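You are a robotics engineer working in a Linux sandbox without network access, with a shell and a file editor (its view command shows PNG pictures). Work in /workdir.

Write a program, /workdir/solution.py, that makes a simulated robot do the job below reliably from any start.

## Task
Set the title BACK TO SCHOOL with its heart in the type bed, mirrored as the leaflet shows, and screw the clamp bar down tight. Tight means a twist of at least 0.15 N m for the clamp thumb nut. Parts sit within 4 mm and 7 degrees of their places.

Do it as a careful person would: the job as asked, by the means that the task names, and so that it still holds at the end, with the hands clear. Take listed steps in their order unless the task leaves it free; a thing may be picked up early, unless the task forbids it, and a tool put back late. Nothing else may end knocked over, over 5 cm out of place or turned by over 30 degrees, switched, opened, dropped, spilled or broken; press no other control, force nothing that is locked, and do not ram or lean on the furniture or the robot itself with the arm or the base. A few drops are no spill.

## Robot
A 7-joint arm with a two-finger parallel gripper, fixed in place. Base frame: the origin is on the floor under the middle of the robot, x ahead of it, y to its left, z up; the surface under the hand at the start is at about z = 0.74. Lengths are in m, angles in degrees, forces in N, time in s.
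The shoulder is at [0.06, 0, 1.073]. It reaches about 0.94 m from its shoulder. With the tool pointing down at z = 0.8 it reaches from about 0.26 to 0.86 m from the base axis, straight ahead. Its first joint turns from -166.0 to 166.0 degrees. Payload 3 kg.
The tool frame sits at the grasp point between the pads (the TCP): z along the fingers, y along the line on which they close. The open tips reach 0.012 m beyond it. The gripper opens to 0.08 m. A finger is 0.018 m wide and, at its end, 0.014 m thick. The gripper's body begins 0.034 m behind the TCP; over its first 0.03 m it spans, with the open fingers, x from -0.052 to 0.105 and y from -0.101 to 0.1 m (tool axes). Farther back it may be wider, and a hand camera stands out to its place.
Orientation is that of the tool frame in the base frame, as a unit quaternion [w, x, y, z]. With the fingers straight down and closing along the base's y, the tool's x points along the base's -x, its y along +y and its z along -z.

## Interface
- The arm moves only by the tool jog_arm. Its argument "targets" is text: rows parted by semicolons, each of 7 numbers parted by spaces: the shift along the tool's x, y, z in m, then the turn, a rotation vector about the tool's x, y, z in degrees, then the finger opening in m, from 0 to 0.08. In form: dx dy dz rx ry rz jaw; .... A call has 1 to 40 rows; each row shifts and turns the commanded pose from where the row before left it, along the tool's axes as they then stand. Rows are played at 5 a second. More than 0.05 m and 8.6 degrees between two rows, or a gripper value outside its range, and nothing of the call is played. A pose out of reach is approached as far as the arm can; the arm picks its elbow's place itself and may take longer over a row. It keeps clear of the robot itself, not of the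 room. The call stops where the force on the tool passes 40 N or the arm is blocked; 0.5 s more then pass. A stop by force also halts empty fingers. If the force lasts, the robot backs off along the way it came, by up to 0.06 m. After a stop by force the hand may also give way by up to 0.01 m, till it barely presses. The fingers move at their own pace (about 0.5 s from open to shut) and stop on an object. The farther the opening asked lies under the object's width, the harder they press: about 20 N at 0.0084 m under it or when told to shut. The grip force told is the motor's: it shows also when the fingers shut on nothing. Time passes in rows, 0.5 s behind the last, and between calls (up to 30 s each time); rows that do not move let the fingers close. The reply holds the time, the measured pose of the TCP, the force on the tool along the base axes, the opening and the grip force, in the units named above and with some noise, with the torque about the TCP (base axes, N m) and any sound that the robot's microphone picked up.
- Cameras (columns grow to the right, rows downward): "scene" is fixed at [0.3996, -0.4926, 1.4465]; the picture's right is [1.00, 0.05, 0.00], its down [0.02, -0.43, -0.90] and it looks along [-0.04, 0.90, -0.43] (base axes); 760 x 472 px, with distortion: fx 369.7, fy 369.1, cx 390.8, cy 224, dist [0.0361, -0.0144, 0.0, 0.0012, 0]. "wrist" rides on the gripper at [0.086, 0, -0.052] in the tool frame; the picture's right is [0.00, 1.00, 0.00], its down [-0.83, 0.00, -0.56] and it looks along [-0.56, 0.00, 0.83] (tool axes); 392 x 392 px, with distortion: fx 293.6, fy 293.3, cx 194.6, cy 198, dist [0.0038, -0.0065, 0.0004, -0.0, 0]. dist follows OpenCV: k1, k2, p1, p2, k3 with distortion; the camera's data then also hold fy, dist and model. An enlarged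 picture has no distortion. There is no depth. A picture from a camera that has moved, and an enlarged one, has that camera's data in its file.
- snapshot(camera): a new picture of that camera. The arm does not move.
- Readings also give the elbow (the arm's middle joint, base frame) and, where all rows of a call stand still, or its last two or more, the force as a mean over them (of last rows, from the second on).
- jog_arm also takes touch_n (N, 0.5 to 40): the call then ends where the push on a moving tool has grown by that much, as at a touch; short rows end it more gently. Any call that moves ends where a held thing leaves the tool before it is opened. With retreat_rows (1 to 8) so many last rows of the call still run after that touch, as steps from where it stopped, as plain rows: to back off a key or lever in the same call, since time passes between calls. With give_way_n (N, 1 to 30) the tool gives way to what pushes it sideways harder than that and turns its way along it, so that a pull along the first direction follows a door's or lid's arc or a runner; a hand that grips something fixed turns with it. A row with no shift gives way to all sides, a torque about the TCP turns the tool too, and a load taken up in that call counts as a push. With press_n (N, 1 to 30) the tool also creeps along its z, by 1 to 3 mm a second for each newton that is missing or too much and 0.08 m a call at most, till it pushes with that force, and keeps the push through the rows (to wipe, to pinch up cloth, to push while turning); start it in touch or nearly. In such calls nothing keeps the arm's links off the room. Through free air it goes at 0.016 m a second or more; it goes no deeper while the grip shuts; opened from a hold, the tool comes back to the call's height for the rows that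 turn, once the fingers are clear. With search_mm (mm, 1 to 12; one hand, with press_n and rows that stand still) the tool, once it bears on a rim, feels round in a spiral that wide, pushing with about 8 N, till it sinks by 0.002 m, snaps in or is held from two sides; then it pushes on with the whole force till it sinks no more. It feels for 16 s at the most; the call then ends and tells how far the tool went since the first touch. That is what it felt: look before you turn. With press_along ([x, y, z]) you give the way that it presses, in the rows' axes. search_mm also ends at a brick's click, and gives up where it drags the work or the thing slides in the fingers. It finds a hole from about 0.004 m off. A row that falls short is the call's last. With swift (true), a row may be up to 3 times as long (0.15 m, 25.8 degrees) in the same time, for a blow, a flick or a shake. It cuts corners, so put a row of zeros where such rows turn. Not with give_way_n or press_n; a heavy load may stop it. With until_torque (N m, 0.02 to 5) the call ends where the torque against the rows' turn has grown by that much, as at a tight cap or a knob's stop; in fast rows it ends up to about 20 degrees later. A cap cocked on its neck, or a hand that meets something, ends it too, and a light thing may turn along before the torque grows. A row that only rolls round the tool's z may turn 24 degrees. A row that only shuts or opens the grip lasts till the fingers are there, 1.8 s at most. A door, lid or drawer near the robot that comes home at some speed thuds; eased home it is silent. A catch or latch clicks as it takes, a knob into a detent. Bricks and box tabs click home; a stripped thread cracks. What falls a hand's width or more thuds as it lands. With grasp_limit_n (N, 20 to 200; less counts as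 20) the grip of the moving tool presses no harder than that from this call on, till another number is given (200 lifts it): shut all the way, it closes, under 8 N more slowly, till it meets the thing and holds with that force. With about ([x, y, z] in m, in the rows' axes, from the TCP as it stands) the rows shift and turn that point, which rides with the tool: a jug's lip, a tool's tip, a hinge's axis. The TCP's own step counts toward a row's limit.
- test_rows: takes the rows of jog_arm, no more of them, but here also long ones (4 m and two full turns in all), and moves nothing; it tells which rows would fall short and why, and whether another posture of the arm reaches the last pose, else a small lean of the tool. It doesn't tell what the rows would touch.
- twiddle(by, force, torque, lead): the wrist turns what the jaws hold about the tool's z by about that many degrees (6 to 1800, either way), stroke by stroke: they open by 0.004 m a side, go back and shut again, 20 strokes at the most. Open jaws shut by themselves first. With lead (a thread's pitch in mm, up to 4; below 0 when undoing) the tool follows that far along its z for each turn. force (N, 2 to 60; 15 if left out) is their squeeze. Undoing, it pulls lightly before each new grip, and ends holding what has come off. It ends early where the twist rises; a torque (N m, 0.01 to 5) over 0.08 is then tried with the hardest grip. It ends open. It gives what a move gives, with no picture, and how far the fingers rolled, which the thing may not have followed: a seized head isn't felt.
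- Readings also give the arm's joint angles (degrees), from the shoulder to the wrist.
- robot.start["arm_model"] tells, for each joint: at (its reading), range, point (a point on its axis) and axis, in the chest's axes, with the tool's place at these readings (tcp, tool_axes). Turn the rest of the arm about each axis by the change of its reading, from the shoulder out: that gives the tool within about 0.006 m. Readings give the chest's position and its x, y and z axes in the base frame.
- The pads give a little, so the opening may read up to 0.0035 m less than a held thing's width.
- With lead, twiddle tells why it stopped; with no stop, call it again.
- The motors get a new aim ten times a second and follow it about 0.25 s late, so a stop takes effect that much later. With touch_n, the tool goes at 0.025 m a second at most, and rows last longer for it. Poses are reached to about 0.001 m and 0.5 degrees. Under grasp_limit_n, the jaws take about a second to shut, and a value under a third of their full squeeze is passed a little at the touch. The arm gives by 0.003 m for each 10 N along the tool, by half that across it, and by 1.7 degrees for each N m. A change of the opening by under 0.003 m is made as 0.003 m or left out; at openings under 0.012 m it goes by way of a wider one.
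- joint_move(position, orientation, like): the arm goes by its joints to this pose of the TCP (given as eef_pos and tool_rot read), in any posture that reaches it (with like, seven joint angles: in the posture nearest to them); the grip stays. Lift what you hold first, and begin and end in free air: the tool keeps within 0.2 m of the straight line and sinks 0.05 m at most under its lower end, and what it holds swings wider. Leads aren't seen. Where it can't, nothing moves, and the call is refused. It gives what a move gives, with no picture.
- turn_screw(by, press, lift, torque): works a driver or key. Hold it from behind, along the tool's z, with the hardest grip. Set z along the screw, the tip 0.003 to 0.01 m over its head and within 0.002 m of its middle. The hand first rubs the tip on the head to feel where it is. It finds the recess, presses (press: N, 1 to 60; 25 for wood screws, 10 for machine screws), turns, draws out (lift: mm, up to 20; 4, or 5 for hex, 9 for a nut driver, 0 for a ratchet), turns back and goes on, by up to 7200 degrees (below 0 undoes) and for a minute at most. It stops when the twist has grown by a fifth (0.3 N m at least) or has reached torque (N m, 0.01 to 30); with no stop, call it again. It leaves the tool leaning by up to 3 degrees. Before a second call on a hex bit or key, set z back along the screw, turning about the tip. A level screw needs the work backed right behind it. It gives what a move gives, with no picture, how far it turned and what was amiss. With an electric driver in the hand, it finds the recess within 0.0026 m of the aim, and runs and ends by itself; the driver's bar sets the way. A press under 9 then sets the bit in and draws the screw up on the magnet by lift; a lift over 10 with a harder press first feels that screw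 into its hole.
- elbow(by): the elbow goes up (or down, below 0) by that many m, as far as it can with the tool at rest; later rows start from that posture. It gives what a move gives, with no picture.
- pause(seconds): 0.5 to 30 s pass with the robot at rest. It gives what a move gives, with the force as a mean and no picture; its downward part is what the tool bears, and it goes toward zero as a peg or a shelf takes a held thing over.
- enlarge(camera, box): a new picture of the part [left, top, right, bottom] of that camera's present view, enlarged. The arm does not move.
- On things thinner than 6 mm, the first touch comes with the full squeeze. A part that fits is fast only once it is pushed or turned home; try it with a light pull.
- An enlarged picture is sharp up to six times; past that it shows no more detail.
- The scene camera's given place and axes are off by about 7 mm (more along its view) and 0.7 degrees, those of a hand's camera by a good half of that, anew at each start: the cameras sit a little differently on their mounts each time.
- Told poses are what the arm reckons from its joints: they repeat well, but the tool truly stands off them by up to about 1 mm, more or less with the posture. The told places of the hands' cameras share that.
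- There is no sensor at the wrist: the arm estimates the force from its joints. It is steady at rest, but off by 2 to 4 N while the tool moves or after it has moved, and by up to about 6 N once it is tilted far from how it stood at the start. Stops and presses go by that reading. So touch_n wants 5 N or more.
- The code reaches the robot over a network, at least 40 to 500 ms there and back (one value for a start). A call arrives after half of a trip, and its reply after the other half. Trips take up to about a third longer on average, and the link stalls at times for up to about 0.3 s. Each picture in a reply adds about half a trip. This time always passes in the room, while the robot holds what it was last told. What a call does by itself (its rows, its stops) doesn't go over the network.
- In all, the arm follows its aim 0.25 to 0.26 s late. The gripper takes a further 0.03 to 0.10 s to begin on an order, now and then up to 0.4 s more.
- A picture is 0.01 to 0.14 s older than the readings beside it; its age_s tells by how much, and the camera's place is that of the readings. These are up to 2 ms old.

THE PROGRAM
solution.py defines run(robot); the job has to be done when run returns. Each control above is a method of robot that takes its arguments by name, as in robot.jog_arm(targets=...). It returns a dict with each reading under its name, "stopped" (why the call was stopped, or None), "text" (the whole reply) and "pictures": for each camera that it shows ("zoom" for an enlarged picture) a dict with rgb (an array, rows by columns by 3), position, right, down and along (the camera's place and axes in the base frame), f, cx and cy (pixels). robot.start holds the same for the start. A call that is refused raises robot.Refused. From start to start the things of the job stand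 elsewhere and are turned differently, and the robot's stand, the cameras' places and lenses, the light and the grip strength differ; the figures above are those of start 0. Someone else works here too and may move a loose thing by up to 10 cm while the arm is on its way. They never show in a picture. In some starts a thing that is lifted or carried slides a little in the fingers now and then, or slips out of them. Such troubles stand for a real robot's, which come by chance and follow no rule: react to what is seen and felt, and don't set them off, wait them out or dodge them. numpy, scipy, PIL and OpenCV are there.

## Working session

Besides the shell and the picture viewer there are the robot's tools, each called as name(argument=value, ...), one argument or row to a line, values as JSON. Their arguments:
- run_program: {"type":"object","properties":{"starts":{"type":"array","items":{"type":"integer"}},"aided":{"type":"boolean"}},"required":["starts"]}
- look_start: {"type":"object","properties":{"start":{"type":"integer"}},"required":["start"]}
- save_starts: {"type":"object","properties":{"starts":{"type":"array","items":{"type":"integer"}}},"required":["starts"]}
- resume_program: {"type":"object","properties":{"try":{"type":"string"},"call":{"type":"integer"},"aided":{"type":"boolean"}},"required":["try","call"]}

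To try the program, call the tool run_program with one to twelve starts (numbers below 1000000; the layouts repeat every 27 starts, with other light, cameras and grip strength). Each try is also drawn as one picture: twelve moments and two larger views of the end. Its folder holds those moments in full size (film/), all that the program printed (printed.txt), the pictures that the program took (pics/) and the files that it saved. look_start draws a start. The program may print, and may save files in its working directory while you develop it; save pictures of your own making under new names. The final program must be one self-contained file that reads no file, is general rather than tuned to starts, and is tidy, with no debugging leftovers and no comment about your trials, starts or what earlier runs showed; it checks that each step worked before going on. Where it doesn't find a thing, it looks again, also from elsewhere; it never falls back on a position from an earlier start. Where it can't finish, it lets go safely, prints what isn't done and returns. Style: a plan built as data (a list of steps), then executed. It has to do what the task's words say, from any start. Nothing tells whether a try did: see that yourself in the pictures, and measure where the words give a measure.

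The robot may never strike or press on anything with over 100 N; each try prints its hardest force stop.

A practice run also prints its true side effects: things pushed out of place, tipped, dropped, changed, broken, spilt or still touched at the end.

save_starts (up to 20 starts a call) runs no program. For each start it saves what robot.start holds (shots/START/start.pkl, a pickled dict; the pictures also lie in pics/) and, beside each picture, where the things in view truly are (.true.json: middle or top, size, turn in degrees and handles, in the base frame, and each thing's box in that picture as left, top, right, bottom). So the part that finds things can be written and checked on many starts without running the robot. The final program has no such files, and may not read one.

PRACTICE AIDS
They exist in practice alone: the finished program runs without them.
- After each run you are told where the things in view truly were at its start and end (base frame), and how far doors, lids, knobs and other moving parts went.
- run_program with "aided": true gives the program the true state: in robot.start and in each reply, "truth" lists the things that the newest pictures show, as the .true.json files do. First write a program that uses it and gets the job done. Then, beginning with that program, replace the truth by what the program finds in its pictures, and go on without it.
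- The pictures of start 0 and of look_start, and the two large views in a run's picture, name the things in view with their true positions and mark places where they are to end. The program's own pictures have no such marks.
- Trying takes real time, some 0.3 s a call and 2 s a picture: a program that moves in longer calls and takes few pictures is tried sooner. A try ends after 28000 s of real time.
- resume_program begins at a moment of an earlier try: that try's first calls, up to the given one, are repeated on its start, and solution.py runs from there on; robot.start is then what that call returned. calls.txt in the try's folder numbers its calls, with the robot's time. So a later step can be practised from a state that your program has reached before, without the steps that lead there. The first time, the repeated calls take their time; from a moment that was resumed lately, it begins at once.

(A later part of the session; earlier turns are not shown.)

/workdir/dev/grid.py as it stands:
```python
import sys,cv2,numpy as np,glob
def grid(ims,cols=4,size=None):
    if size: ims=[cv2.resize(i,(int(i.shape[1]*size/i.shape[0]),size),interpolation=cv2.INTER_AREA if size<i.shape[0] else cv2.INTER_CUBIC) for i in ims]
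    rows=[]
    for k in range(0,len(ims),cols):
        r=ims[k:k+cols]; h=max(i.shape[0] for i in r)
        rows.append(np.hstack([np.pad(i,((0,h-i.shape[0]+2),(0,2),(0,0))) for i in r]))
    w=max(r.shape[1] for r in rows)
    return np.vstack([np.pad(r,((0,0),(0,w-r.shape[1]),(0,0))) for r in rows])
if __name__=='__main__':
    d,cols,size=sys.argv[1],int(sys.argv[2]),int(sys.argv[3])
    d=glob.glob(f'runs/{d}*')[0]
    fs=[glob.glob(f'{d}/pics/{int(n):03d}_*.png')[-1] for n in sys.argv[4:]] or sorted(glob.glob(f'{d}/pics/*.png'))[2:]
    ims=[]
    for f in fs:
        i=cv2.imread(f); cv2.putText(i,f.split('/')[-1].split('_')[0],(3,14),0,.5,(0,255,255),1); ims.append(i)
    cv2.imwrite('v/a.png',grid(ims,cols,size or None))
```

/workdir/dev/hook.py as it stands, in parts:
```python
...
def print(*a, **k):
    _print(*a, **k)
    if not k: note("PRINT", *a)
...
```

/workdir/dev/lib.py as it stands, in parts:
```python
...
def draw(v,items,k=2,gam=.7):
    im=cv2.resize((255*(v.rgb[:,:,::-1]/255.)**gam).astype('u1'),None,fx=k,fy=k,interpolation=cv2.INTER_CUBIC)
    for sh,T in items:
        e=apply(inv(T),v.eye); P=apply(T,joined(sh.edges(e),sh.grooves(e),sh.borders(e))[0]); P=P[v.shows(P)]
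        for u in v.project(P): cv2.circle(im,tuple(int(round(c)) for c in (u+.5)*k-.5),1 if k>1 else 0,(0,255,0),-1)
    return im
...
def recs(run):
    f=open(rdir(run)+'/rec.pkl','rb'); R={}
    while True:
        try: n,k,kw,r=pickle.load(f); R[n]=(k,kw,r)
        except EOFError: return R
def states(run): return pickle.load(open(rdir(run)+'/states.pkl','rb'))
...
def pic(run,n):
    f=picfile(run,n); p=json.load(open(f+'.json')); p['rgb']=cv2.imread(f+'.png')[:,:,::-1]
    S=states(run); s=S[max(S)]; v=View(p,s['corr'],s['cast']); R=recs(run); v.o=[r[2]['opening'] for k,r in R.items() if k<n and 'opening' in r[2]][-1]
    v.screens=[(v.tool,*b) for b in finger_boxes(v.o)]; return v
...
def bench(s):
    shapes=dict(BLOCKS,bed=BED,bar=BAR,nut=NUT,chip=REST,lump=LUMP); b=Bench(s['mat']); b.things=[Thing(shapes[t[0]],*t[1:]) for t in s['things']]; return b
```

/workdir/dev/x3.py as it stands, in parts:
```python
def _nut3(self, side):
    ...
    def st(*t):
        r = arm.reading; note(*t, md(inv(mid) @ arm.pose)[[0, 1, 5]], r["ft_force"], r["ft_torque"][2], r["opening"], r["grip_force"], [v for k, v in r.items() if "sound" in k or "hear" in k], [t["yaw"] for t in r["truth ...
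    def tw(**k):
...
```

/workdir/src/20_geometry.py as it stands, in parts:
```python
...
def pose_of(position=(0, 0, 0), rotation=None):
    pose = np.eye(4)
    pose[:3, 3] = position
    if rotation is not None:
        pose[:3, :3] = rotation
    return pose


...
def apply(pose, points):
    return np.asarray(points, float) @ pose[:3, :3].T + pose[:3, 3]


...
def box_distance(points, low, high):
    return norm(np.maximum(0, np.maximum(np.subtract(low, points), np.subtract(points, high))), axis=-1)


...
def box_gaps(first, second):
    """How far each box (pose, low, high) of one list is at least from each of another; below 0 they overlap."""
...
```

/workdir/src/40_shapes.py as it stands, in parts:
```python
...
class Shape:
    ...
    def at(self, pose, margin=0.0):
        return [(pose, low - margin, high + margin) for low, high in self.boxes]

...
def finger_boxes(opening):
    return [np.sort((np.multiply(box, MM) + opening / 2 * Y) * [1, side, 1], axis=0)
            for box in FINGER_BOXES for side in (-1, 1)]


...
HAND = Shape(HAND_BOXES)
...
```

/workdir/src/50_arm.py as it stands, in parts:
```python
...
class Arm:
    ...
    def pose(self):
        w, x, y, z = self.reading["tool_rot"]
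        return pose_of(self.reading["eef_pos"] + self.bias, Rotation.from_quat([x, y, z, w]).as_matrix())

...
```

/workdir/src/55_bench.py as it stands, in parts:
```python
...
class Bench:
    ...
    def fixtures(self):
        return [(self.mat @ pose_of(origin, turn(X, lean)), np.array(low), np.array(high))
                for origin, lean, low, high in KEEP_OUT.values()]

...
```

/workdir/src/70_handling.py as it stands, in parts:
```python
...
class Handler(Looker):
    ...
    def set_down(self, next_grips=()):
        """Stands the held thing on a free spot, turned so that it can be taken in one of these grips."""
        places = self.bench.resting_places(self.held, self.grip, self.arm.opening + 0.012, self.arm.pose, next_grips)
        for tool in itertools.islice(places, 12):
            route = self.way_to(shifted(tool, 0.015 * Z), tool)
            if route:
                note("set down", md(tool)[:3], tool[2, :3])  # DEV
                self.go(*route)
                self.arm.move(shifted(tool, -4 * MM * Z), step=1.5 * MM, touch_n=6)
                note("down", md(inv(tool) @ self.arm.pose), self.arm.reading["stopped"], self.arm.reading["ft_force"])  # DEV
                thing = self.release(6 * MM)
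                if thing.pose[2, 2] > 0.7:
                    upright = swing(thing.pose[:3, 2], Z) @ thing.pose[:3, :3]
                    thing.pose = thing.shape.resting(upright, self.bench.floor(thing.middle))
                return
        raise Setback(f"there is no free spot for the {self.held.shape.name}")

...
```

View /workdir/runs/026_start178/film.png

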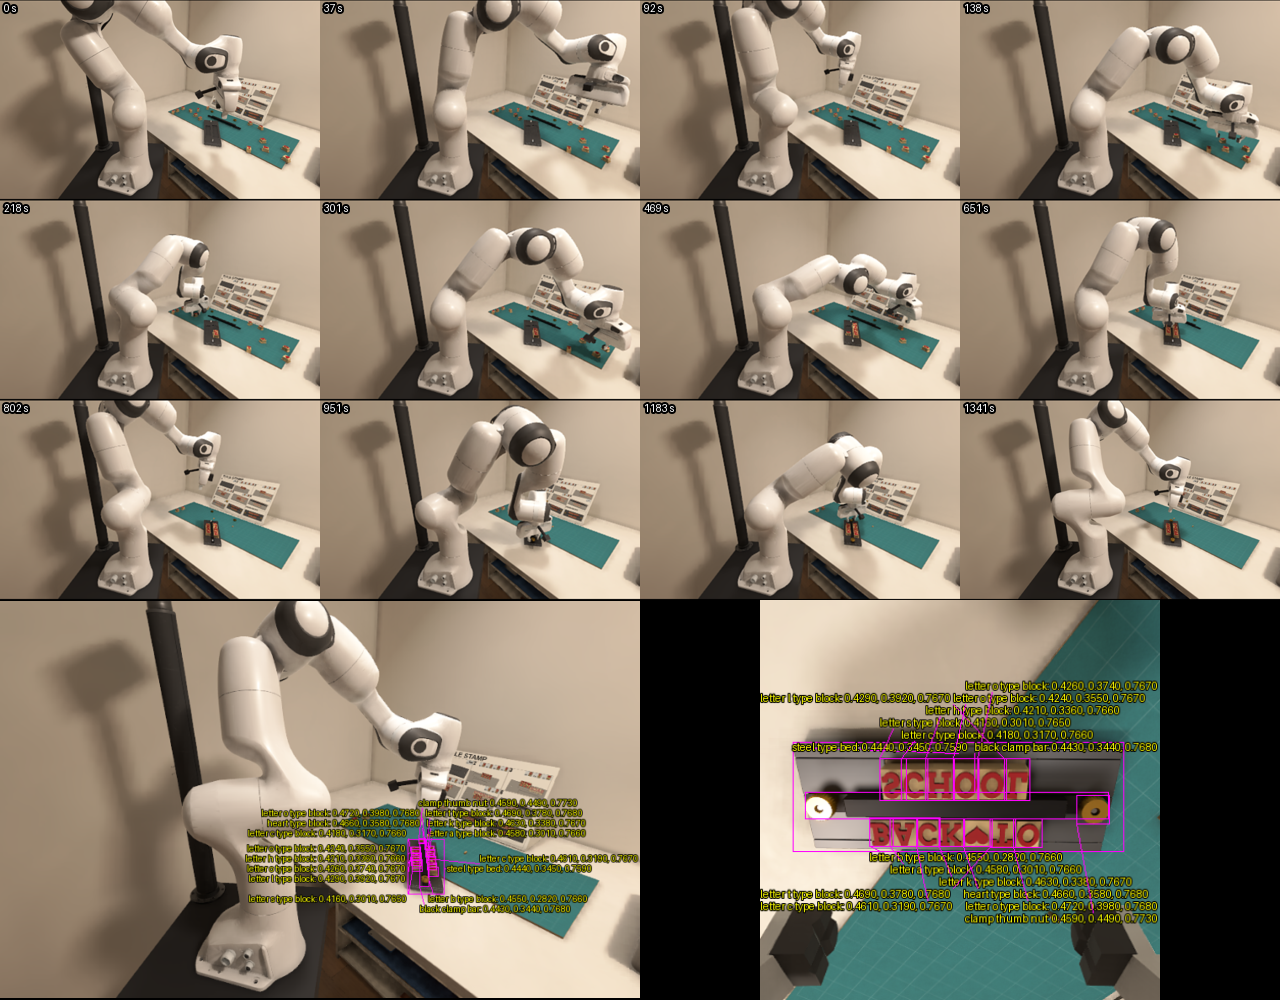

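```bash
cd /workdir && cat > dev/t32.py <<'E'
from lib import *
ims=[]
for run,n in (('026_start178',588),('026_start172',597),('026_start180',595),('026_start178',589)):
    v=pic(run,n); im=draw(v,[],1,1); m=im.copy(); m[v.wood]=(0,200,0); m[v.red]=(0,0,255); m[v.brass]=(0,255,255); ims.append(np.vstack([im,m])); print(v.rgb[196,130:260:12].tolist())
cv2.imwrite('v/a.png',np.hstack(ims))
E
python3 dev/t32.py; grep -n "set T" runs/026_start167/notes.txt; sed -n '/===== 9 /,/===== 10 /p' runs/026_start167/notes.txt | cut -c1-190 | grep -v settle;  sed -n '/===== 15 /,/===== 16 /p' runs/026_start177/notes.txt | cut -c1-190| grep -v settle; sed -n '/===== 16 /,/===== 17 /p' runs/026_start181/notes.txt | cut -c1-190| grep -v settle
```

```text
[[225, 227, 191], [228, 228, 197], [66, 39, 10], [232, 230, 235], [227, 228, 232], [227, 227, 210], [224, 225, 209], [227, 227, 213], [227, 226, 214], [227, 226, 217], [66, 42, 6]]
[[233, 228, 190], [232, 227, 191], [67, 38, 9], [234, 227, 224], [232, 227, 225], [233, 227, 205], [233, 228, 205], [232, 227, 206], [233, 228, 208], [233, 228, 210], [62, 36, 1]]
[[249, 252, 202], [248, 251, 208], [69, 42, 13], [114, 104, 97], [251, 253, 252], [247, 250, 231], [249, 252, 226], [248, 251, 228], [249, 252, 230], [249, 253, 231], [84, 56, 10]]
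[[45, 29, 7], [140, 96, 33], [140, 95, 31], [139, 94, 30], [140, 97, 31], [142, 99, 36], [126, 90, 42], [147, 127, 114], [112, 64, 7], [137, 96, 30], [142, 97, 31]]
93:#170 ===== 9 set T in the long pocket robot 264s real 427s
98:#179 PRINT set T in the long pocket: the fingers met something on their way in
103:#188 PRINT set T in the long pocket: the fingers met something on their way in
108:#196 PRINT set T in the long pocket: the fingers met something on their way in
#170 ===== 9 set T in the long pocket robot 264s real 427s
#171 grasp False [-6.91  1.72 20.89] [ 0.17 -0.01 -0.98] 0.0337 0.6209
#175 examine T@[720.4 207.  748.5] yaw 93.4 tilt 91.3 m 0.80 unread [ 1.2   0.47  1.    0.14 -0.38  0.87]
#176 grasp False [-7.82  1.76 21.1 ] [ 0.17  0.   -0.98] 0.03027 0.6183
#178 stopped: stopped in row 3: the force on the tool changed by as much as was asked; the commanded pose now lies on the row's line, as far along as the tool got
#179 PRINT set T in the long pocket: the fingers met something on their way in
#181 grasp False [-7.82  1.76 21.1 ] [ 0.17  0.   -0.98] 0.03027 0.6183
#184 examine T@[720.3 207.2 748.8] yaw 90.5 tilt 91.2 m 0.80 unread [-0.23 -0.05 -0.15  0.17 -0.07  0.05]
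#185 grasp False [-7.81  1.76 21.12] [ 0.17  0.   -0.98] 0.03027 0.6179
#187 stopped: stopped in row 4: the force on the tool changed by as much as was asked; the commanded pose now lies on the row's line, as far along as the tool got
#188 PRINT set T in the long pocket: the fingers met something on their way in
#189 grasp False [-7.81  1.76 21.12] [ 0.17  0.   -0.98] 0.03027 0.6179
#192 examine T@[720.7 207.1 748.5] yaw 90.0 tilt 91.5 m 0.79 unread [ 0.15  0.22  0.08 -0.43  0.32  0.07]
#193 grasp False [-7.86  1.76 21.07] [ 0.17  0.   -0.98] 0.03029 0.6183
#195 stopped: stopped in row 3: the force on the tool changed by as much as was asked; the commanded pose now lies on the row's line, as far along as the tool got
#196 PRINT set T in the long pocket: the fingers met something on their way in
#197 grasp False [-7.86  1.76 21.07] [ 0.17  0.   -0.98] 0.03029 0.6183
#200 examine C@[720.5 207.4 749.6] yaw 106.0 tilt 92.4 m 0.78 unread [-1.23  0.02 -0.35  0.36  0.84 -0.52]
#201 grasp False [-12.58  -0.55  22.36] [ 0.25  0.2  -0.95] 0.04143 0.5842
#205 shut 0.0234 0.024 24.1 [-0.71 -0.09 -0.47 -0.03 -0.01 -0.16]
#207 set down [666.07 239.43 777.37] [-0.42 -0.   -0.91]
#209 stopped: stopped in row 14: the force on the tool changed by as much as was asked; the commanded pose now lies on the row's line, as far along as the tool got
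#209 down [ 0.05  0.39  0.72  0.4  -0.   -0.06] stopped in row 14: the force on the tool changed by as much as was asked; the commanded pose now lies on the row's line, as far along as the t
#213 grasp False [-2.95 -0.   21.74] [ 0.34 -0.01 -0.94] 0.036 0.5816
#216 examine T@[667.4 237.6 755.9] yaw 90.0 tilt 90.8 m 0.80 unread [-2.78 -0.59  2.72 -3.95 39.58  2.22]
#217 grasp False [-7.26  0.   18.97] [-0.26 -0.01 -0.97] 0.036 0.582
#221 shut 0.0234 0.024 23.6 [-0.39  0.46  0.01  0.02 -0.03 -0.08]
#223 set down [664.45 242.67 770.45] [ 0.71  0.   -0.71]
#225 stopped: stopped in row 13: the force on the tool changed by as much as was asked; the commanded pose now lies on the row's line, as far along as the tool got
#225 down [-0.6   0.76 -0.83 -0.2   0.12  0.26] stopped in row 13: the force on the tool changed by as much as was asked; the commanded pose now lies on the row's line, as far along as the t
#229 grasp False [ 0.   0.  19.5] [ 0. -0. -1.] 0.036 0.5717
#232 examine T@[661.9 246.5 758.3] yaw -62.6 tilt 1.2 m 0.87 [-6.49  0.23  0.85 -0.08  1.2  -0.05]
#233 grasp True [-1.55  0.   20.  ] [-0.02  0.   -1.  ] 0.036 0.5716
#236 shut 0.0234 0.024 23.6 [-0.16 -0.35  0.27 -0.06  0.08  0.19]
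#240 bed [-0.12 -0.11  0.48  0.04 -0.03 -0.16] 0.8184
#241 in hand [-0.61 -0.05 -0.39 -0.25 -0.38  0.37] 0.7128 0.0234
#245 lower 0.7 [ 0.84  0.17  0.7   0.15 -0.01  0.03] [0.0, 0.8, 1.2]
#246 slide [ 0.22  0.15  0.96 -0.37 -0.05  0.14] [4.0, 3.2, 0.2]
#250 placed T [-0.03 -0.44  0.09 -0.57  0.52  0.32] 0.8311
#250 ===== 10 set O in the long pocket robot 439s real 693s
#332 ===== 15 set O in the short pocket robot 477s real 625s
#333 grasp False [-1.44 -4.6  22.53] [-0.4   0.29 -0.87] 0.04344 0.7156
#336 examine O@[882.5 263.  753. ] yaw 15.3 tilt 1.6 m 0.86 [-0.1  -2.95  0.22 -1.24 -1.   -0.49]
#337 grasp False [-1.22 -4.86 21.74] [-0.33  0.31 -0.89] 0.03844 0.7157
#339 stopped: stopped in row 9: the force on the tool changed by as much as was asked; the commanded pose now lies on the row's line, as far along as the tool got
#340 PRINT set O in the short pocket: the fingers met something on their way in
#341 grasp False [-1.22 -4.86 21.74] [-0.33  0.31 -0.89] 0.03844 0.7157
#344 examine O@[882.2 263.1 753. ] yaw 15.2 tilt 1.5 m 0.86 [-0.21  0.23  0.07  0.18 -0.03 -0.02]
#345 grasp False [-0.88 -5.72 22.06] [-0.33  0.31 -0.89] 0.03844 0.7156
#347 stopped: stopped in row 9: the force on the tool changed by as much as was asked; the commanded pose now lies on the row's line, as far along as the tool got
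#348 shut 0.0184 0.019 44.4 [-0.07  0.37 -2.59  0.02 -0.08 -0.12]
#350 set down [751.28 268.46 770.73] [-0.25  0.   -0.97]
#352 stopped: stopped in row 12: the force on the tool changed by as much as was asked; the commanded pose now lies on the row's line, as far along as the tool got
#352 down [ 0.49 -0.09 -0.04  0.09  0.18  0.08] stopped in row 12: the force on the tool changed by as much as was asked; the commanded pose now lies on the row's line, as far along as the t
#356 grasp True [-1.3  0.  20. ] [ 0. -0. -1.] 0.036 0.6582
#359 examine O@[740.  279.3 760. ] yaw 43.8 tilt 1.6 m 0.88 [-1.5  10.13  2.47  0.3  -1.58  4.81]
#360 grasp True [-1.3 -0.  20. ] [-0.03  0.   -1.  ] 0.036 0.6485
#363 shut 0.023 0.024 44.3 [-0.44 -0.56 -0.78  0.    0.01  0.04]
#367 bed [ 0.35  0.1   0.08 -0.03 -0.01 -0.  ] 0.8623
#368 in hand [ 0.7   0.   -1.18  0.22  0.34  0.07] 0.6235 0.023
#370 lower 0.7 [-0.48  0.2   0.84  0.02  0.22  0.23] [-0.3, 0.2, 1.5]
#371 slide [ 0.1  -0.15  1.12  0.02  0.22  0.23] [-2.7, -2.3, 1.2]
#375 placed O [-0.35  0.33  0.17 -0.02 -1.45  0.08] 0.8652
#375 ===== 16 set L in the short pocket robot 548s real 697s
#342 ===== 16 set L in the short pocket robot 509s real 662s
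#343 grasp True [-2.8  0.  20. ] [-0.  0. -1.] 0.036 0.6643
#346 examine L@[782.  187.7 758.5] yaw -40.6 tilt 1.0 m 0.88 [ 1.3  -1.49 -0.97  0.07 -1.01 -0.14]
#347 grasp True [-2.8  0.  20. ] [-0.  0. -1.] 0.036 0.6639
#350 shut 0.0232 0.024 44.2 [ 0.21  0.06  0.64 -0.04 -0.11  0.28]
#354 bed [ 0.05  0.24 -0.06 -0.04  0.   -0.03] 0.8164
#355 in hand [ 0.41  0.05 -0.87  0.3  -1.09  0.59] 0.7068 0.0232
#357 lower 0.7 [ 0.06 -0.41  1.11 -0.18 -0.1   0.22] [0.4, 1.6, -0.7]
#361 placed L [-4.09 -0.27 -0.31  0.17  1.9  -1.27] 0.8496
#361 PRINT set L in the short pocket: the L does not stand in its place
#362 grasp True [-2.8  0.  20. ] [ 0.03  0.   -1.  ] 0.0276 0.4719
#365 examine L@[603.9  96.  768.5] yaw -91.1 tilt 1.8 m 0.80 [ 2.28 -0.1  -0.51  0.02 -3.61 -0.16]
#366 grasp True [-2.8  0.  20. ] [-0.03  0.   -1.  ] 0.0276 0.474
#369 shut 0.0232 0.024 43.7 [-0.21  0.42 -0.25  0.23  0.07 -0.01]
#373 bed [ 0.12 -0.19 -0.12 -0.02 -0.01 -0.01] 0.8014
#374 in hand [-0.84  0.05  0.59  0.29  0.28  0.6 ] 0.647 0.0232
#383 lower 0.7 [ 0.1   0.38  1.   -0.09  0.05  0.15] [0.0, -1.4, -0.5]
#387 placed L [-2.54  0.17  0.22 -0.03 -0.93 -0.71] 0.8598
#387 ===== 17 proofread the title robot 565s real 721s
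```

View /workdir/v/a.png

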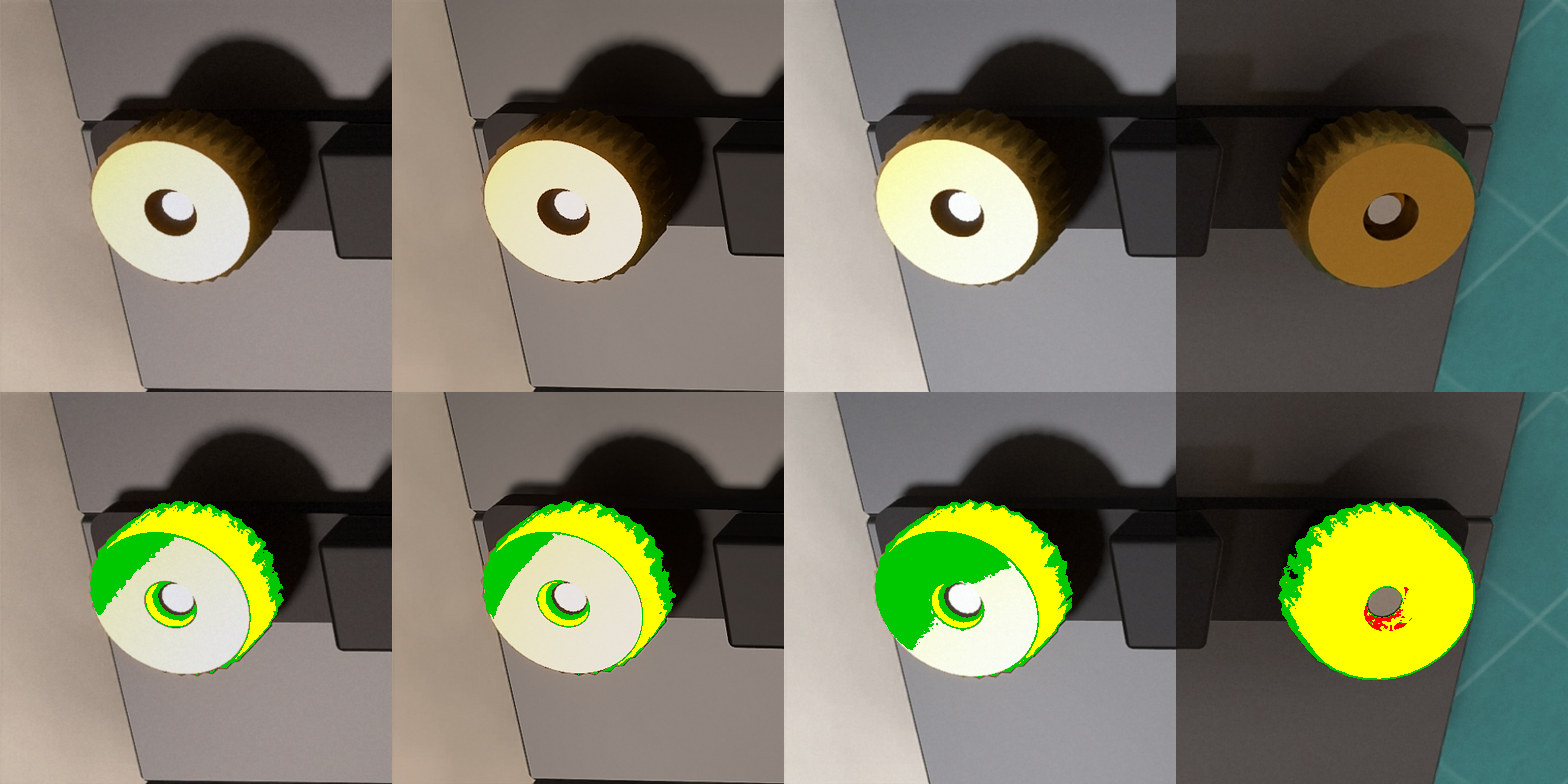

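```bash
cd /workdir && cat dev/g.py; grep -E "(T|C)@\[7[12]" runs/026_start167/notes.txt | head -3; python3 - <<'E'
import sys; sys.path.insert(0,'dev')
from lib import *
R=recs('026_start167')
print([n for n in R if R[n][0]=='enlarge' and 170<n<220])
for n in (175,184,200,216):
    t=R[n][2].get('truth'); t=t['things'] if isinstance(t,dict) and 'things' in t else t
    print(n,[o for o in (t if isinstance(t,list) else sum([x['things'] if isinstance(x,dict) else x for x in t.values()],[])) if ' t ' in o['name']])
E
python3 dev/g.py 026_start167 4 392 174 175 199 200 215 216 231 232
```

```text
"""g.py RUN cols size calls... -> v/a.png"""
exec(open('dev/lib.py').read())
run=sys.argv[1]; ims=[]
for n in map(int,sys.argv[4:]):
    im=cv2.resize((255*(cv2.imread(picfile(run,n)+'.png')/255.)**.75).astype('u1'),(int(sys.argv[3]),)*2,interpolation=cv2.INTER_CUBIC); cv2.putText(im,str(n),(4,16),0,.55,(0,255,255),1); ims.append(im)
cv2.imwrite('v/a.png',grid(ims,int(sys.argv[2])))
#46 identify T@[720.6 207.5 746.5] yaw 123.6 tilt 91.7 m 0.83 unread
#175 examine T@[720.4 207.  748.5] yaw 93.4 tilt 91.3 m 0.80 unread [ 1.2   0.47  1.    0.14 -0.38  0.87]
#184 examine T@[720.3 207.2 748.8] yaw 90.5 tilt 91.2 m 0.80 unread [-0.23 -0.05 -0.15  0.17 -0.07  0.05]
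[174, 175, 183, 184, 191, 192, 199, 200, 215, 216]
175 [{'name': 'letter t type block', 'centre': [0.72, 0.208, 0.749], 'size': [0.018, 0.03, 0.023], 'yaw': 121.0, 'tilt': 90, 'foot_top_z': [0.74, 0.758]}]
184 [{'name': 'letter t type block', 'centre': [0.72, 0.208, 0.749], 'size': [0.018, 0.03, 0.023], 'yaw': 121.0, 'tilt': 90, 'foot_top_z': [0.74, 0.758]}]
200 [{'name': 'letter t type block', 'centre': [0.72, 0.208, 0.749], 'size': [0.018, 0.03, 0.023], 'yaw': 121.0, 'tilt': 90, 'foot_top_z': [0.74, 0.758]}]
216 [{'name': 'letter t type block', 'centre': [0.667, 0.238, 0.755], 'size': [0.018, 0.03, 0.023], 'yaw': 47.0, 'tilt': 90, 'foot_top_z': [0.746, 0.764]}]
```

View /workdir/v/a.png

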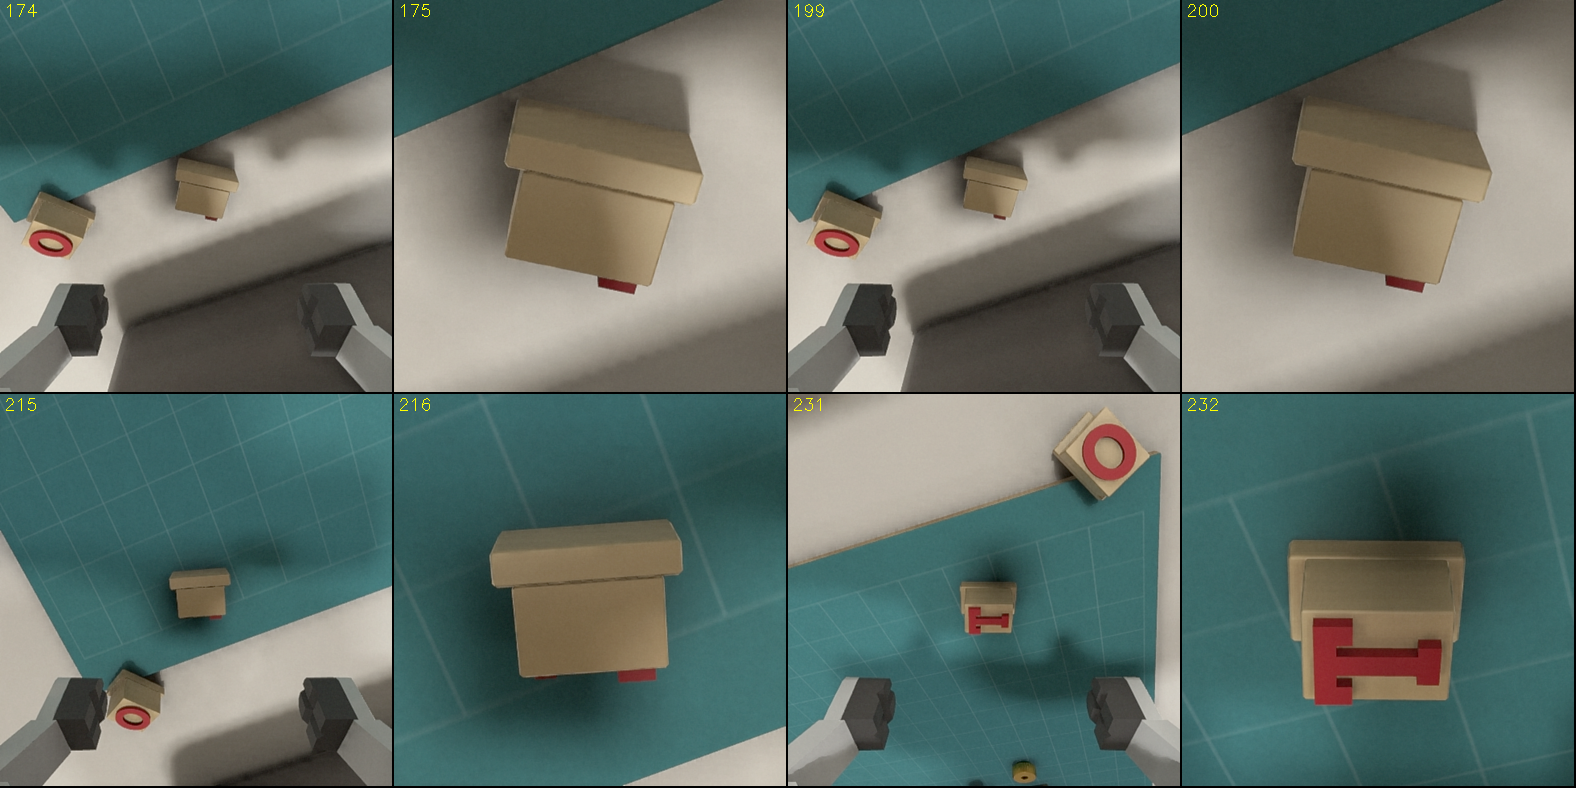

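```bash
cd /workdir && cat > dev/t33.py <<'E'
from lib import *
def tool(r,bias):
    w,x,y,z=r['tool_rot']; return pose_of(np.array(r['eef_pos'])+bias,Rotation.from_quat([x,y,z,w]).as_matrix())
for run,ns in (('026_start167',(177,178,186,187,194,195,203,204)),('026_start177',(338,339,346,347))):
    R=recs(run); S=states(run); s=S[9]; b=bench(s)
    for n in ns:
        r=R[n][2]; T=tool(r,s['bias']); M=inv(b.mat)@T
        g=box_gaps(HAND.at(T)+[(T,*x) for x in finger_boxes(r['opening'])],b.fixtures()[1:2])[:,0]
        print(n,'tcp in mat',M[:3,3]*1000,'x',M[:3,0],'z',M[:3,2],'gaps',(g*1000).round(1))
        print('    F mat',np.array(r['ft_force'])@b.mat[:3,:3],'F tool',np.array(r['ft_force'])@T[:3,:3],'M tool',np.array(r['ft_torque'])@T[:3,:3], r['stopped'] and r['text'][:330].replace('\n',' | '))
        if r['stopped']: print('    rim in tool',(apply(inv(M),[(.49,y,.08) for y in np.arange(-.15,.1,.025)]+[(x,-.15,.08) for x in (.51,.53,.55)])*1000).round().tolist())
E
python3 dev/t33.py
```

```text
177 tcp in mat [415.56 -61.24  46.52] x [-0.9   0.39  0.17] z [-0.16  0.07 -0.99] gaps [ 5.6  9.4 76.4 61.7 51.8 67.5 49.5 66.2 42.2 65.7 37.5]
    F mat [ 0.92  0.78 -0.6 ] F tool [-0.63  1.08  0.5 ] M tool [ 0.11 -0.03 -0.06] None
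178 tcp in mat [415.77 -60.32  44.32] x [-0.9   0.39  0.17] z [-0.15  0.07 -0.99] gaps [ 5.3  9.  75.9 61.1 49.9 67.2 49.4 66.  42.1 65.5 37.4]
    F mat [-0.28  1.98  1.1 ] F tool [ 1.22  1.71 -0.91] M tool [-0.02 -0.18 -0.  ] clock: 289.8 | eef_pos: [0.726, 0.1938, 0.7842] | tool_rot: [-0.069, 0.56, 0.824, 0.048] | ft_force: [1.2, 1.6, 1.1] | ft_torque: [-0.16, -0.08, 0.0] | opening: 0.0304 | grip_force: 0.2 | joint angles: [31.8, 51.1, -21.0, 87.9, 35.1, 49.1, 61.8] | elbow: [0.326, 0.1301, 1.2112] | joints allow a turn about the tool's z of: [60.0, -310.0] | chest pos
    rim in tool [[-96.0, -53.0, -53.0], [-87.0, -30.0, -51.0], [-77.0, -7.0, -49.0], [-67.0, 16.0, -48.0], [-57.0, 39.0, -46.0], [-47.0, 62.0, -44.0], [-37.0, 85.0, -42.0], [-28.0, 108.0, -41.0], [-18.0, 131.0, -39.0], [-8.0, 154.0, -37.0], [-114.0, -45.0, -56.0], [-133.0, -37.0, -59.0], [-151.0, -29.0, -62.0]]
186 tcp in mat [415.84 -61.39  45.72] x [-0.9   0.39  0.18] z [-0.16  0.08 -0.98] gaps [ 5.3  8.8 75.8 61.2 50.5 67.1 49.3 65.8 41.9 65.1 37.1]
    F mat [-0.63  1.34  0.5 ] F tool [ 1.19  0.98 -0.29] M tool [ 0.13 -0.26  0.03] None
187 tcp in mat [415.35 -59.62  44.42] x [-0.9   0.39  0.17] z [-0.15  0.08 -0.99] gaps [ 5.9  9.5 76.5 61.7 49.9 67.7 49.8 66.5 42.5 66.  37.9]
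    F mat [-1.41  0.29  2.8 ] F tool [ 1.86 -0.27 -2.53] M tool [-0.03 -0.27 -0.02] clock: 310.5 | eef_pos: [0.7262, 0.1946, 0.7843] | tool_rot: [-0.067, 0.56, 0.824, 0.052] | ft_force: [-0.8, 1.2, 2.8] | ft_torque: [-0.24, -0.13, 0.01] | opening: 0.0304 | grip_force: 0.1 | joint angles: [31.1, 50.7, -19.9, 88.4, 34.6, 48.1, 61.9] | elbow: [0.3259, 0.1282, 1.2128] | joints allow a turn about the tool's z of: [60.0, -310.0] | chest
    rim in tool [[-97.0, -53.0, -53.0], [-87.0, -30.0, -51.0], [-77.0, -7.0, -49.0], [-68.0, 16.0, -47.0], [-58.0, 39.0, -46.0], [-48.0, 62.0, -44.0], [-38.0, 85.0, -42.0], [-28.0, 108.0, -40.0], [-18.0, 131.0, -38.0], [-9.0, 154.0, -36.0], [-115.0, -45.0, -56.0], [-133.0, -37.0, -59.0], [-151.0, -29.0, -62.0]]
194 tcp in mat [415.84 -61.53  45.12] x [-0.9   0.39  0.17] z [-0.16  0.07 -0.98] gaps [ 5.1  8.8 75.8 61.1 50.1 67.2 49.3 65.8 41.9 65.3 37.2]
    F mat [-0.7   1.13 -1.  ] F tool [0.91 0.75 1.18] M tool [ 0.09 -0.07  0.03] None
195 tcp in mat [415.77 -60.61  44.02] x [-0.9   0.39  0.17] z [-0.15  0.07 -0.99] gaps [ 5.4  8.9 75.9 61.1 49.3 67.2 49.4 65.9 42.1 65.4 37.4]
    F mat [ 0.36  1.63 -1.1 ] F tool [0.13 1.63 1.15] M tool [ 0.12 -0.11  0.14] clock: 329.3 | eef_pos: [0.7258, 0.1936, 0.7839] | tool_rot: [-0.069, 0.559, 0.824, 0.051] | ft_force: [1.4, 0.9, -1.1] | ft_torque: [-0.15, 0.09, -0.12] | opening: 0.0304 | grip_force: 0.0 | joint angles: [30.6, 50.7, -19.4, 88.3, 34.0, 48.3, 62.0] | elbow: [0.3269, 0.126, 1.2129] | joints allow a turn about the tool's z of: [60.0, -310.0] | chest
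    rim in tool [[-96.0, -52.0, -54.0], [-86.0, -29.0, -52.0], [-76.0, -6.0, -50.0], [-67.0, 17.0, -48.0], [-57.0, 40.0, -46.0], [-47.0, 62.0, -44.0], [-37.0, 85.0, -42.0], [-28.0, 108.0, -41.0], [-18.0, 131.0, -39.0], [-8.0, 154.0, -37.0], [-114.0, -44.0, -57.0], [-132.0, -36.0, -60.0], [-150.0, -28.0, -63.0]]
203 tcp in mat [415.47 -70.36  49.72] x [-0.91  0.33  0.25] z [-0.16  0.28 -0.95] gaps [16.4  9.4 77.6 67.7 41.1 69.5 47.8 68.  40.5 67.4 36.3]
    F mat [ 0.07  1.2  -1.3 ] F tool [0.01 0.85 1.56] M tool [ 0.22 -0.09  0.11] None
204 tcp in mat [411.45 -61.94  21.62] x [-0.91  0.33  0.25] z [-0.16  0.28 -0.95] gaps [ 9.4  8.7 76.9 64.2 18.  73.5 51.8 72.1 44.5 71.4 39.8]
    F mat [-0.14  0.85  0.  ] F tool [0.41 0.71 0.26] M tool [0.11 0.08 0.05] None
338 tcp in mat [433.73 -11.95  50.78] x [-0.93  0.15 -0.33] z [ 0.36  0.27 -0.89] gaps [46.  23.5 92.6 63.9 66.5 40.5 38.  45.  41.7 49.8 46.1]
    F mat [0.35 0.49 0.5 ] F tool [-0.42  0.64 -0.19] M tool [ 0.04 -0.1  -0.03] None
339 tcp in mat [443.71  -5.11  25.58] x [-0.93  0.15 -0.33] z [ 0.36  0.27 -0.89] gaps [32.2  8.8 81.  52.6 39.4 30.5 28.  35.  31.7 39.9 36.1]
    F mat [-0.56  1.7   1.3 ] F tool [ 0.36  1.99 -0.9 ] M tool [ 0.27 -0.16 -0.06] clock: 491.9 | eef_pos: [0.8818, 0.2595, 0.7655] | tool_rot: [0.22, 0.419, 0.878, 0.071] | ft_force: [0.8, 1.6, 1.3] | ft_torque: [-0.29, 0.11, -0.08] | opening: 0.0381 | grip_force: 0.2 | joint angles: [25.8, 81.9, -16.6, 39.4, 3.1, 36.3, 75.5] | elbow: [0.3619, 0.12, 1.0389] | joints allow a turn about the tool's z of: [50.0, -300.0] | chest posi
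    rim in tool [[-83.0, -119.0, -72.0], [-79.0, -95.0, -65.0], [-76.0, -71.0, -58.0], [-72.0, -47.0, -51.0], [-68.0, -24.0, -44.0], [-64.0, 0.0, -37.0], [-60.0, 24.0, -31.0], [-56.0, 48.0, -24.0], [-52.0, 71.0, -17.0], [-49.0, 95.0, -10.0], [-102.0, -118.0, -64.0], [-121.0, -117.0, -57.0], [-139.0, -116.0, -50.0]]
346 tcp in mat [434.93 -14.15  50.48] x [-0.93  0.15 -0.33] z [ 0.36  0.27 -0.89] gaps [44.7 22.8 91.4 62.7 65.8 39.3 36.8 43.8 40.5 48.7 44.9]
    F mat [-1.2   0.36 -0.6 ] F tool [1.37 0.09 0.2 ] M tool [ 0.02 -0.28  0.18] None
347 tcp in mat [445.05  -6.03  25.58] x [-0.93  0.15 -0.33] z [ 0.36  0.27 -0.89] gaps [31.1  7.4 79.6 51.2 38.9 29.1 26.7 33.6 30.5 38.4 34.9]
    F mat [-0.85  0.43  1.5 ] F tool [ 0.36  0.83 -1.53] M tool [ 0.26 -0.27  0.01] clock: 505.3 | eef_pos: [0.8821, 0.2579, 0.7655] | tool_rot: [0.22, 0.418, 0.879, 0.071] | ft_force: [-0.3, 0.9, 1.5] | ft_torque: [-0.33, 0.02, -0.18] | opening: 0.0381 | grip_force: 0.3 | joint angles: [25.7, 82.0, -16.6, 39.4, 3.1, 36.3, 75.4] | elbow: [0.362, 0.119, 1.0388] | joints allow a turn about the tool's z of: [50.0, -300.0] | chest pos
    rim in tool [[-81.0, -118.0, -72.0], [-78.0, -94.0, -65.0], [-74.0, -70.0, -58.0], [-70.0, -47.0, -51.0], [-66.0, -23.0, -45.0], [-63.0, 1.0, -38.0], [-59.0, 25.0, -31.0], [-55.0, 48.0, -24.0], [-51.0, 72.0, -17.0], [-47.0, 96.0, -10.0], [-100.0, -117.0, -65.0], [-119.0, -116.0, -58.0], [-137.0, -115.0, -50.0]]
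```

```bash
cd /workdir && cat > dev/t34.py <<'E'
from lib import *
import os
def tool(r,bias):
    w,x,y,z=r['tool_rot']; return pose_of(np.array(r['eef_pos'])+bias,Rotation.from_quat([x,y,z,w]).as_matrix())
for d in sorted(glob.glob('runs/02[2-6]*')):
    run=d.split('/')[1]
    try: S=states(run); s=S[max(S)]; b=bench(s); R=recs(run)
    except Exception as e: continue
    for n,(k,kw,r) in R.items():
        if k!='jog_arm': continue
        T=tool(r,s['bias']); M=inv(b.mat)@T
        P=apply(inv(M),[(.49,y,.08) for y in np.arange(-.15,.15,.002)])*1000
        if box_distance(P,(-52,-104,-110),(40,104,-34)).min()<3:
            sel=[P[np.abs(P[:,1]-y).argmin()].round().tolist() for y in (-100,-80,-60,-40,-20,0,20,40,60,80,100)]
            print(run,n,bool(r['stopped']),[p for p in sel if abs(p[0])<66])
E
python3 dev/t34.py; ls runs/026_start167/film | head -20; grep -E "^ *(177|178|179|204) " runs/026_start167/calls.txt | cut -c1-300; python3 -c "
import sys; sys.path.insert(0,'dev')
from lib import *
R=recs('026_start167'); print(R[178][2]['text'][300:1200]); print(R[178][1])"
```

```text
024_start111 307 False [[-42.0, -100.0, -37.0], [-57.0, -79.0, -33.0]]
024_start111 308 False [[-42.0, -100.0, -69.0], [-57.0, -79.0, -64.0]]
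024_start111 309 False [[-42.0, -100.0, -69.0], [-57.0, -79.0, -64.0]]
024_start111 310 False [[-42.0, -100.0, -33.0], [-58.0, -80.0, -29.0]]
024_start115 271 False [[-40.0, -99.0, -52.0], [-49.0, -80.0, -54.0], [-59.0, -60.0, -56.0]]
024_start115 272 False [[-40.0, -99.0, -52.0], [-49.0, -80.0, -54.0], [-59.0, -60.0, -56.0]]
024_start126 83 False [[-55.0, 100.0, -41.0]]
024_start126 84 False [[-55.0, 99.0, -69.0]]
024_start126 85 False [[-56.0, 101.0, -70.0]]
024_start128 231 False [[-36.0, -71.0, -46.0], [-36.0, -71.0, -46.0]]
024_start128 232 False [[-36.0, -71.0, -75.0], [-36.0, -71.0, -75.0]]
024_start128 233 False [[-36.0, -71.0, -75.0], [-36.0, -71.0, -75.0]]
024_start128 234 False [[-36.0, -77.0, -40.0], [-36.0, -77.0, -40.0]]
025_start147 271 False [[-57.0, 100.0, -53.0]]
025_start147 272 False [[-57.0, 100.0, -53.0]]
026_start167 177 False [[-65.0, 20.0, -45.0], [-57.0, 40.0, -44.0], [-48.0, 60.0, -42.0], [-39.0, 80.0, -41.0], [-31.0, 101.0, -39.0]]
026_start167 178 True [[-65.0, 21.0, -47.0], [-57.0, 39.0, -46.0], [-48.0, 59.0, -44.0], [-39.0, 79.0, -43.0], [-31.0, 100.0, -41.0]]
026_start167 186 False [[-65.0, 20.0, -47.0], [-56.0, 40.0, -45.0], [-48.0, 60.0, -43.0], [-39.0, 80.0, -42.0], [-30.0, 101.0, -40.0]]
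026_start167 187 True [[-65.0, 21.0, -47.0], [-57.0, 41.0, -46.0], [-49.0, 59.0, -44.0], [-40.0, 79.0, -42.0], [-31.0, 100.0, -41.0]]
026_start167 194 False [[-65.0, 20.0, -47.0], [-56.0, 40.0, -45.0], [-47.0, 60.0, -44.0], [-39.0, 81.0, -42.0], [-30.0, 101.0, -41.0]]
026_start167 195 True [[-65.0, 19.0, -48.0], [-56.0, 40.0, -46.0], [-48.0, 60.0, -45.0], [-39.0, 80.0, -43.0], [-31.0, 100.0, -41.0]]
026_start167 203 False [[-58.0, 41.0, -39.0], [-50.0, 61.0, -33.0], [-43.0, 80.0, -26.0], [-35.0, 100.0, -20.0]]
026_start167 204 False [[-64.0, 21.0, -75.0], [-57.0, 40.0, -68.0], [-50.0, 60.0, -62.0], [-42.0, 80.0, -56.0], [-35.0, 100.0, -50.0]]
026_start167 205 False [[-64.0, 21.0, -74.0], [-57.0, 40.0, -68.0], [-50.0, 60.0, -62.0], [-42.0, 80.0, -56.0], [-35.0, 100.0, -50.0]]
026_start172 112 False [[-41.0, -50.0, -46.0], [-41.0, -50.0, -46.0], [-41.0, -50.0, -46.0], [-63.0, -40.0, -36.0]]
026_start172 113 False [[-41.0, -51.0, -46.0], [-41.0, -51.0, -46.0], [-41.0, -51.0, -46.0], [-63.0, -40.0, -36.0]]
026_start175 82 False [[40.0, -101.0, -50.0], [51.0, -80.0, -46.0], [63.0, -59.0, -42.0]]
026_start175 83 False [[40.0, -100.0, -50.0], [52.0, -79.0, -46.0], [62.0, -60.0, -42.0]]
026_start178 159 False [[-60.0, -100.0, -49.0]]
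026_start178 160 False [[-60.0, -100.0, -48.0]]
00_0s.png
01_36s.png
02_91s.png
03_132s.png
04_193s.png
05_275s.png
06_388s.png
07_540s.png
08_744s.png
09_880s.png
10_1039s.png
11_1227s.png
177 288.4 s jog_arm
178 289.8 s jog_arm
179 291.0 s jog_arm
204 350.5 s jog_arm
z of: [60.0, -310.0]
chest position: [0.0001, -0.0, 1.073]
chest axes: [[1.0, 0.0, 0.0], [0.0, 1.0, 0.0], [0.0, 0.0, 1.0]]
stopped in row 3: the force on the tool changed by as much as was asked; the commanded pose now lies on the row's line, as far along as the tool got
{'targets': '-0.000001 0.000016 0.003772 0.001009 0.008876 -0.009452 0.030273; -0.000001 0.000016 0.003772 0.001009 0.008876 -0.009452 0.030273; -0.000002 0.000016 0.003772 0.001009 0.008876 -0.009452 0.030273; -0.000002 0.000016 0.003772 0.001009 0.008876 -0.009452 0.030273; -0.000003 0.000016 0.003772 0.001009 0.008876 -0.009452 0.030273; -0.000003 0.000016 0.003772 0.001009 0.008876 -0.009452 0.030273; -0.000004 0.000016 0.003772 0.001009 0.008876 -0.009452 0.030273; -0.000005 0.000016 0.003772 0.001009 0.008876 -0.009452 0.030273; -0.000000 0.000000 0.000000 -0.000000 -0.000000 0.000000 0.030273', 'touch_n': 8}
```

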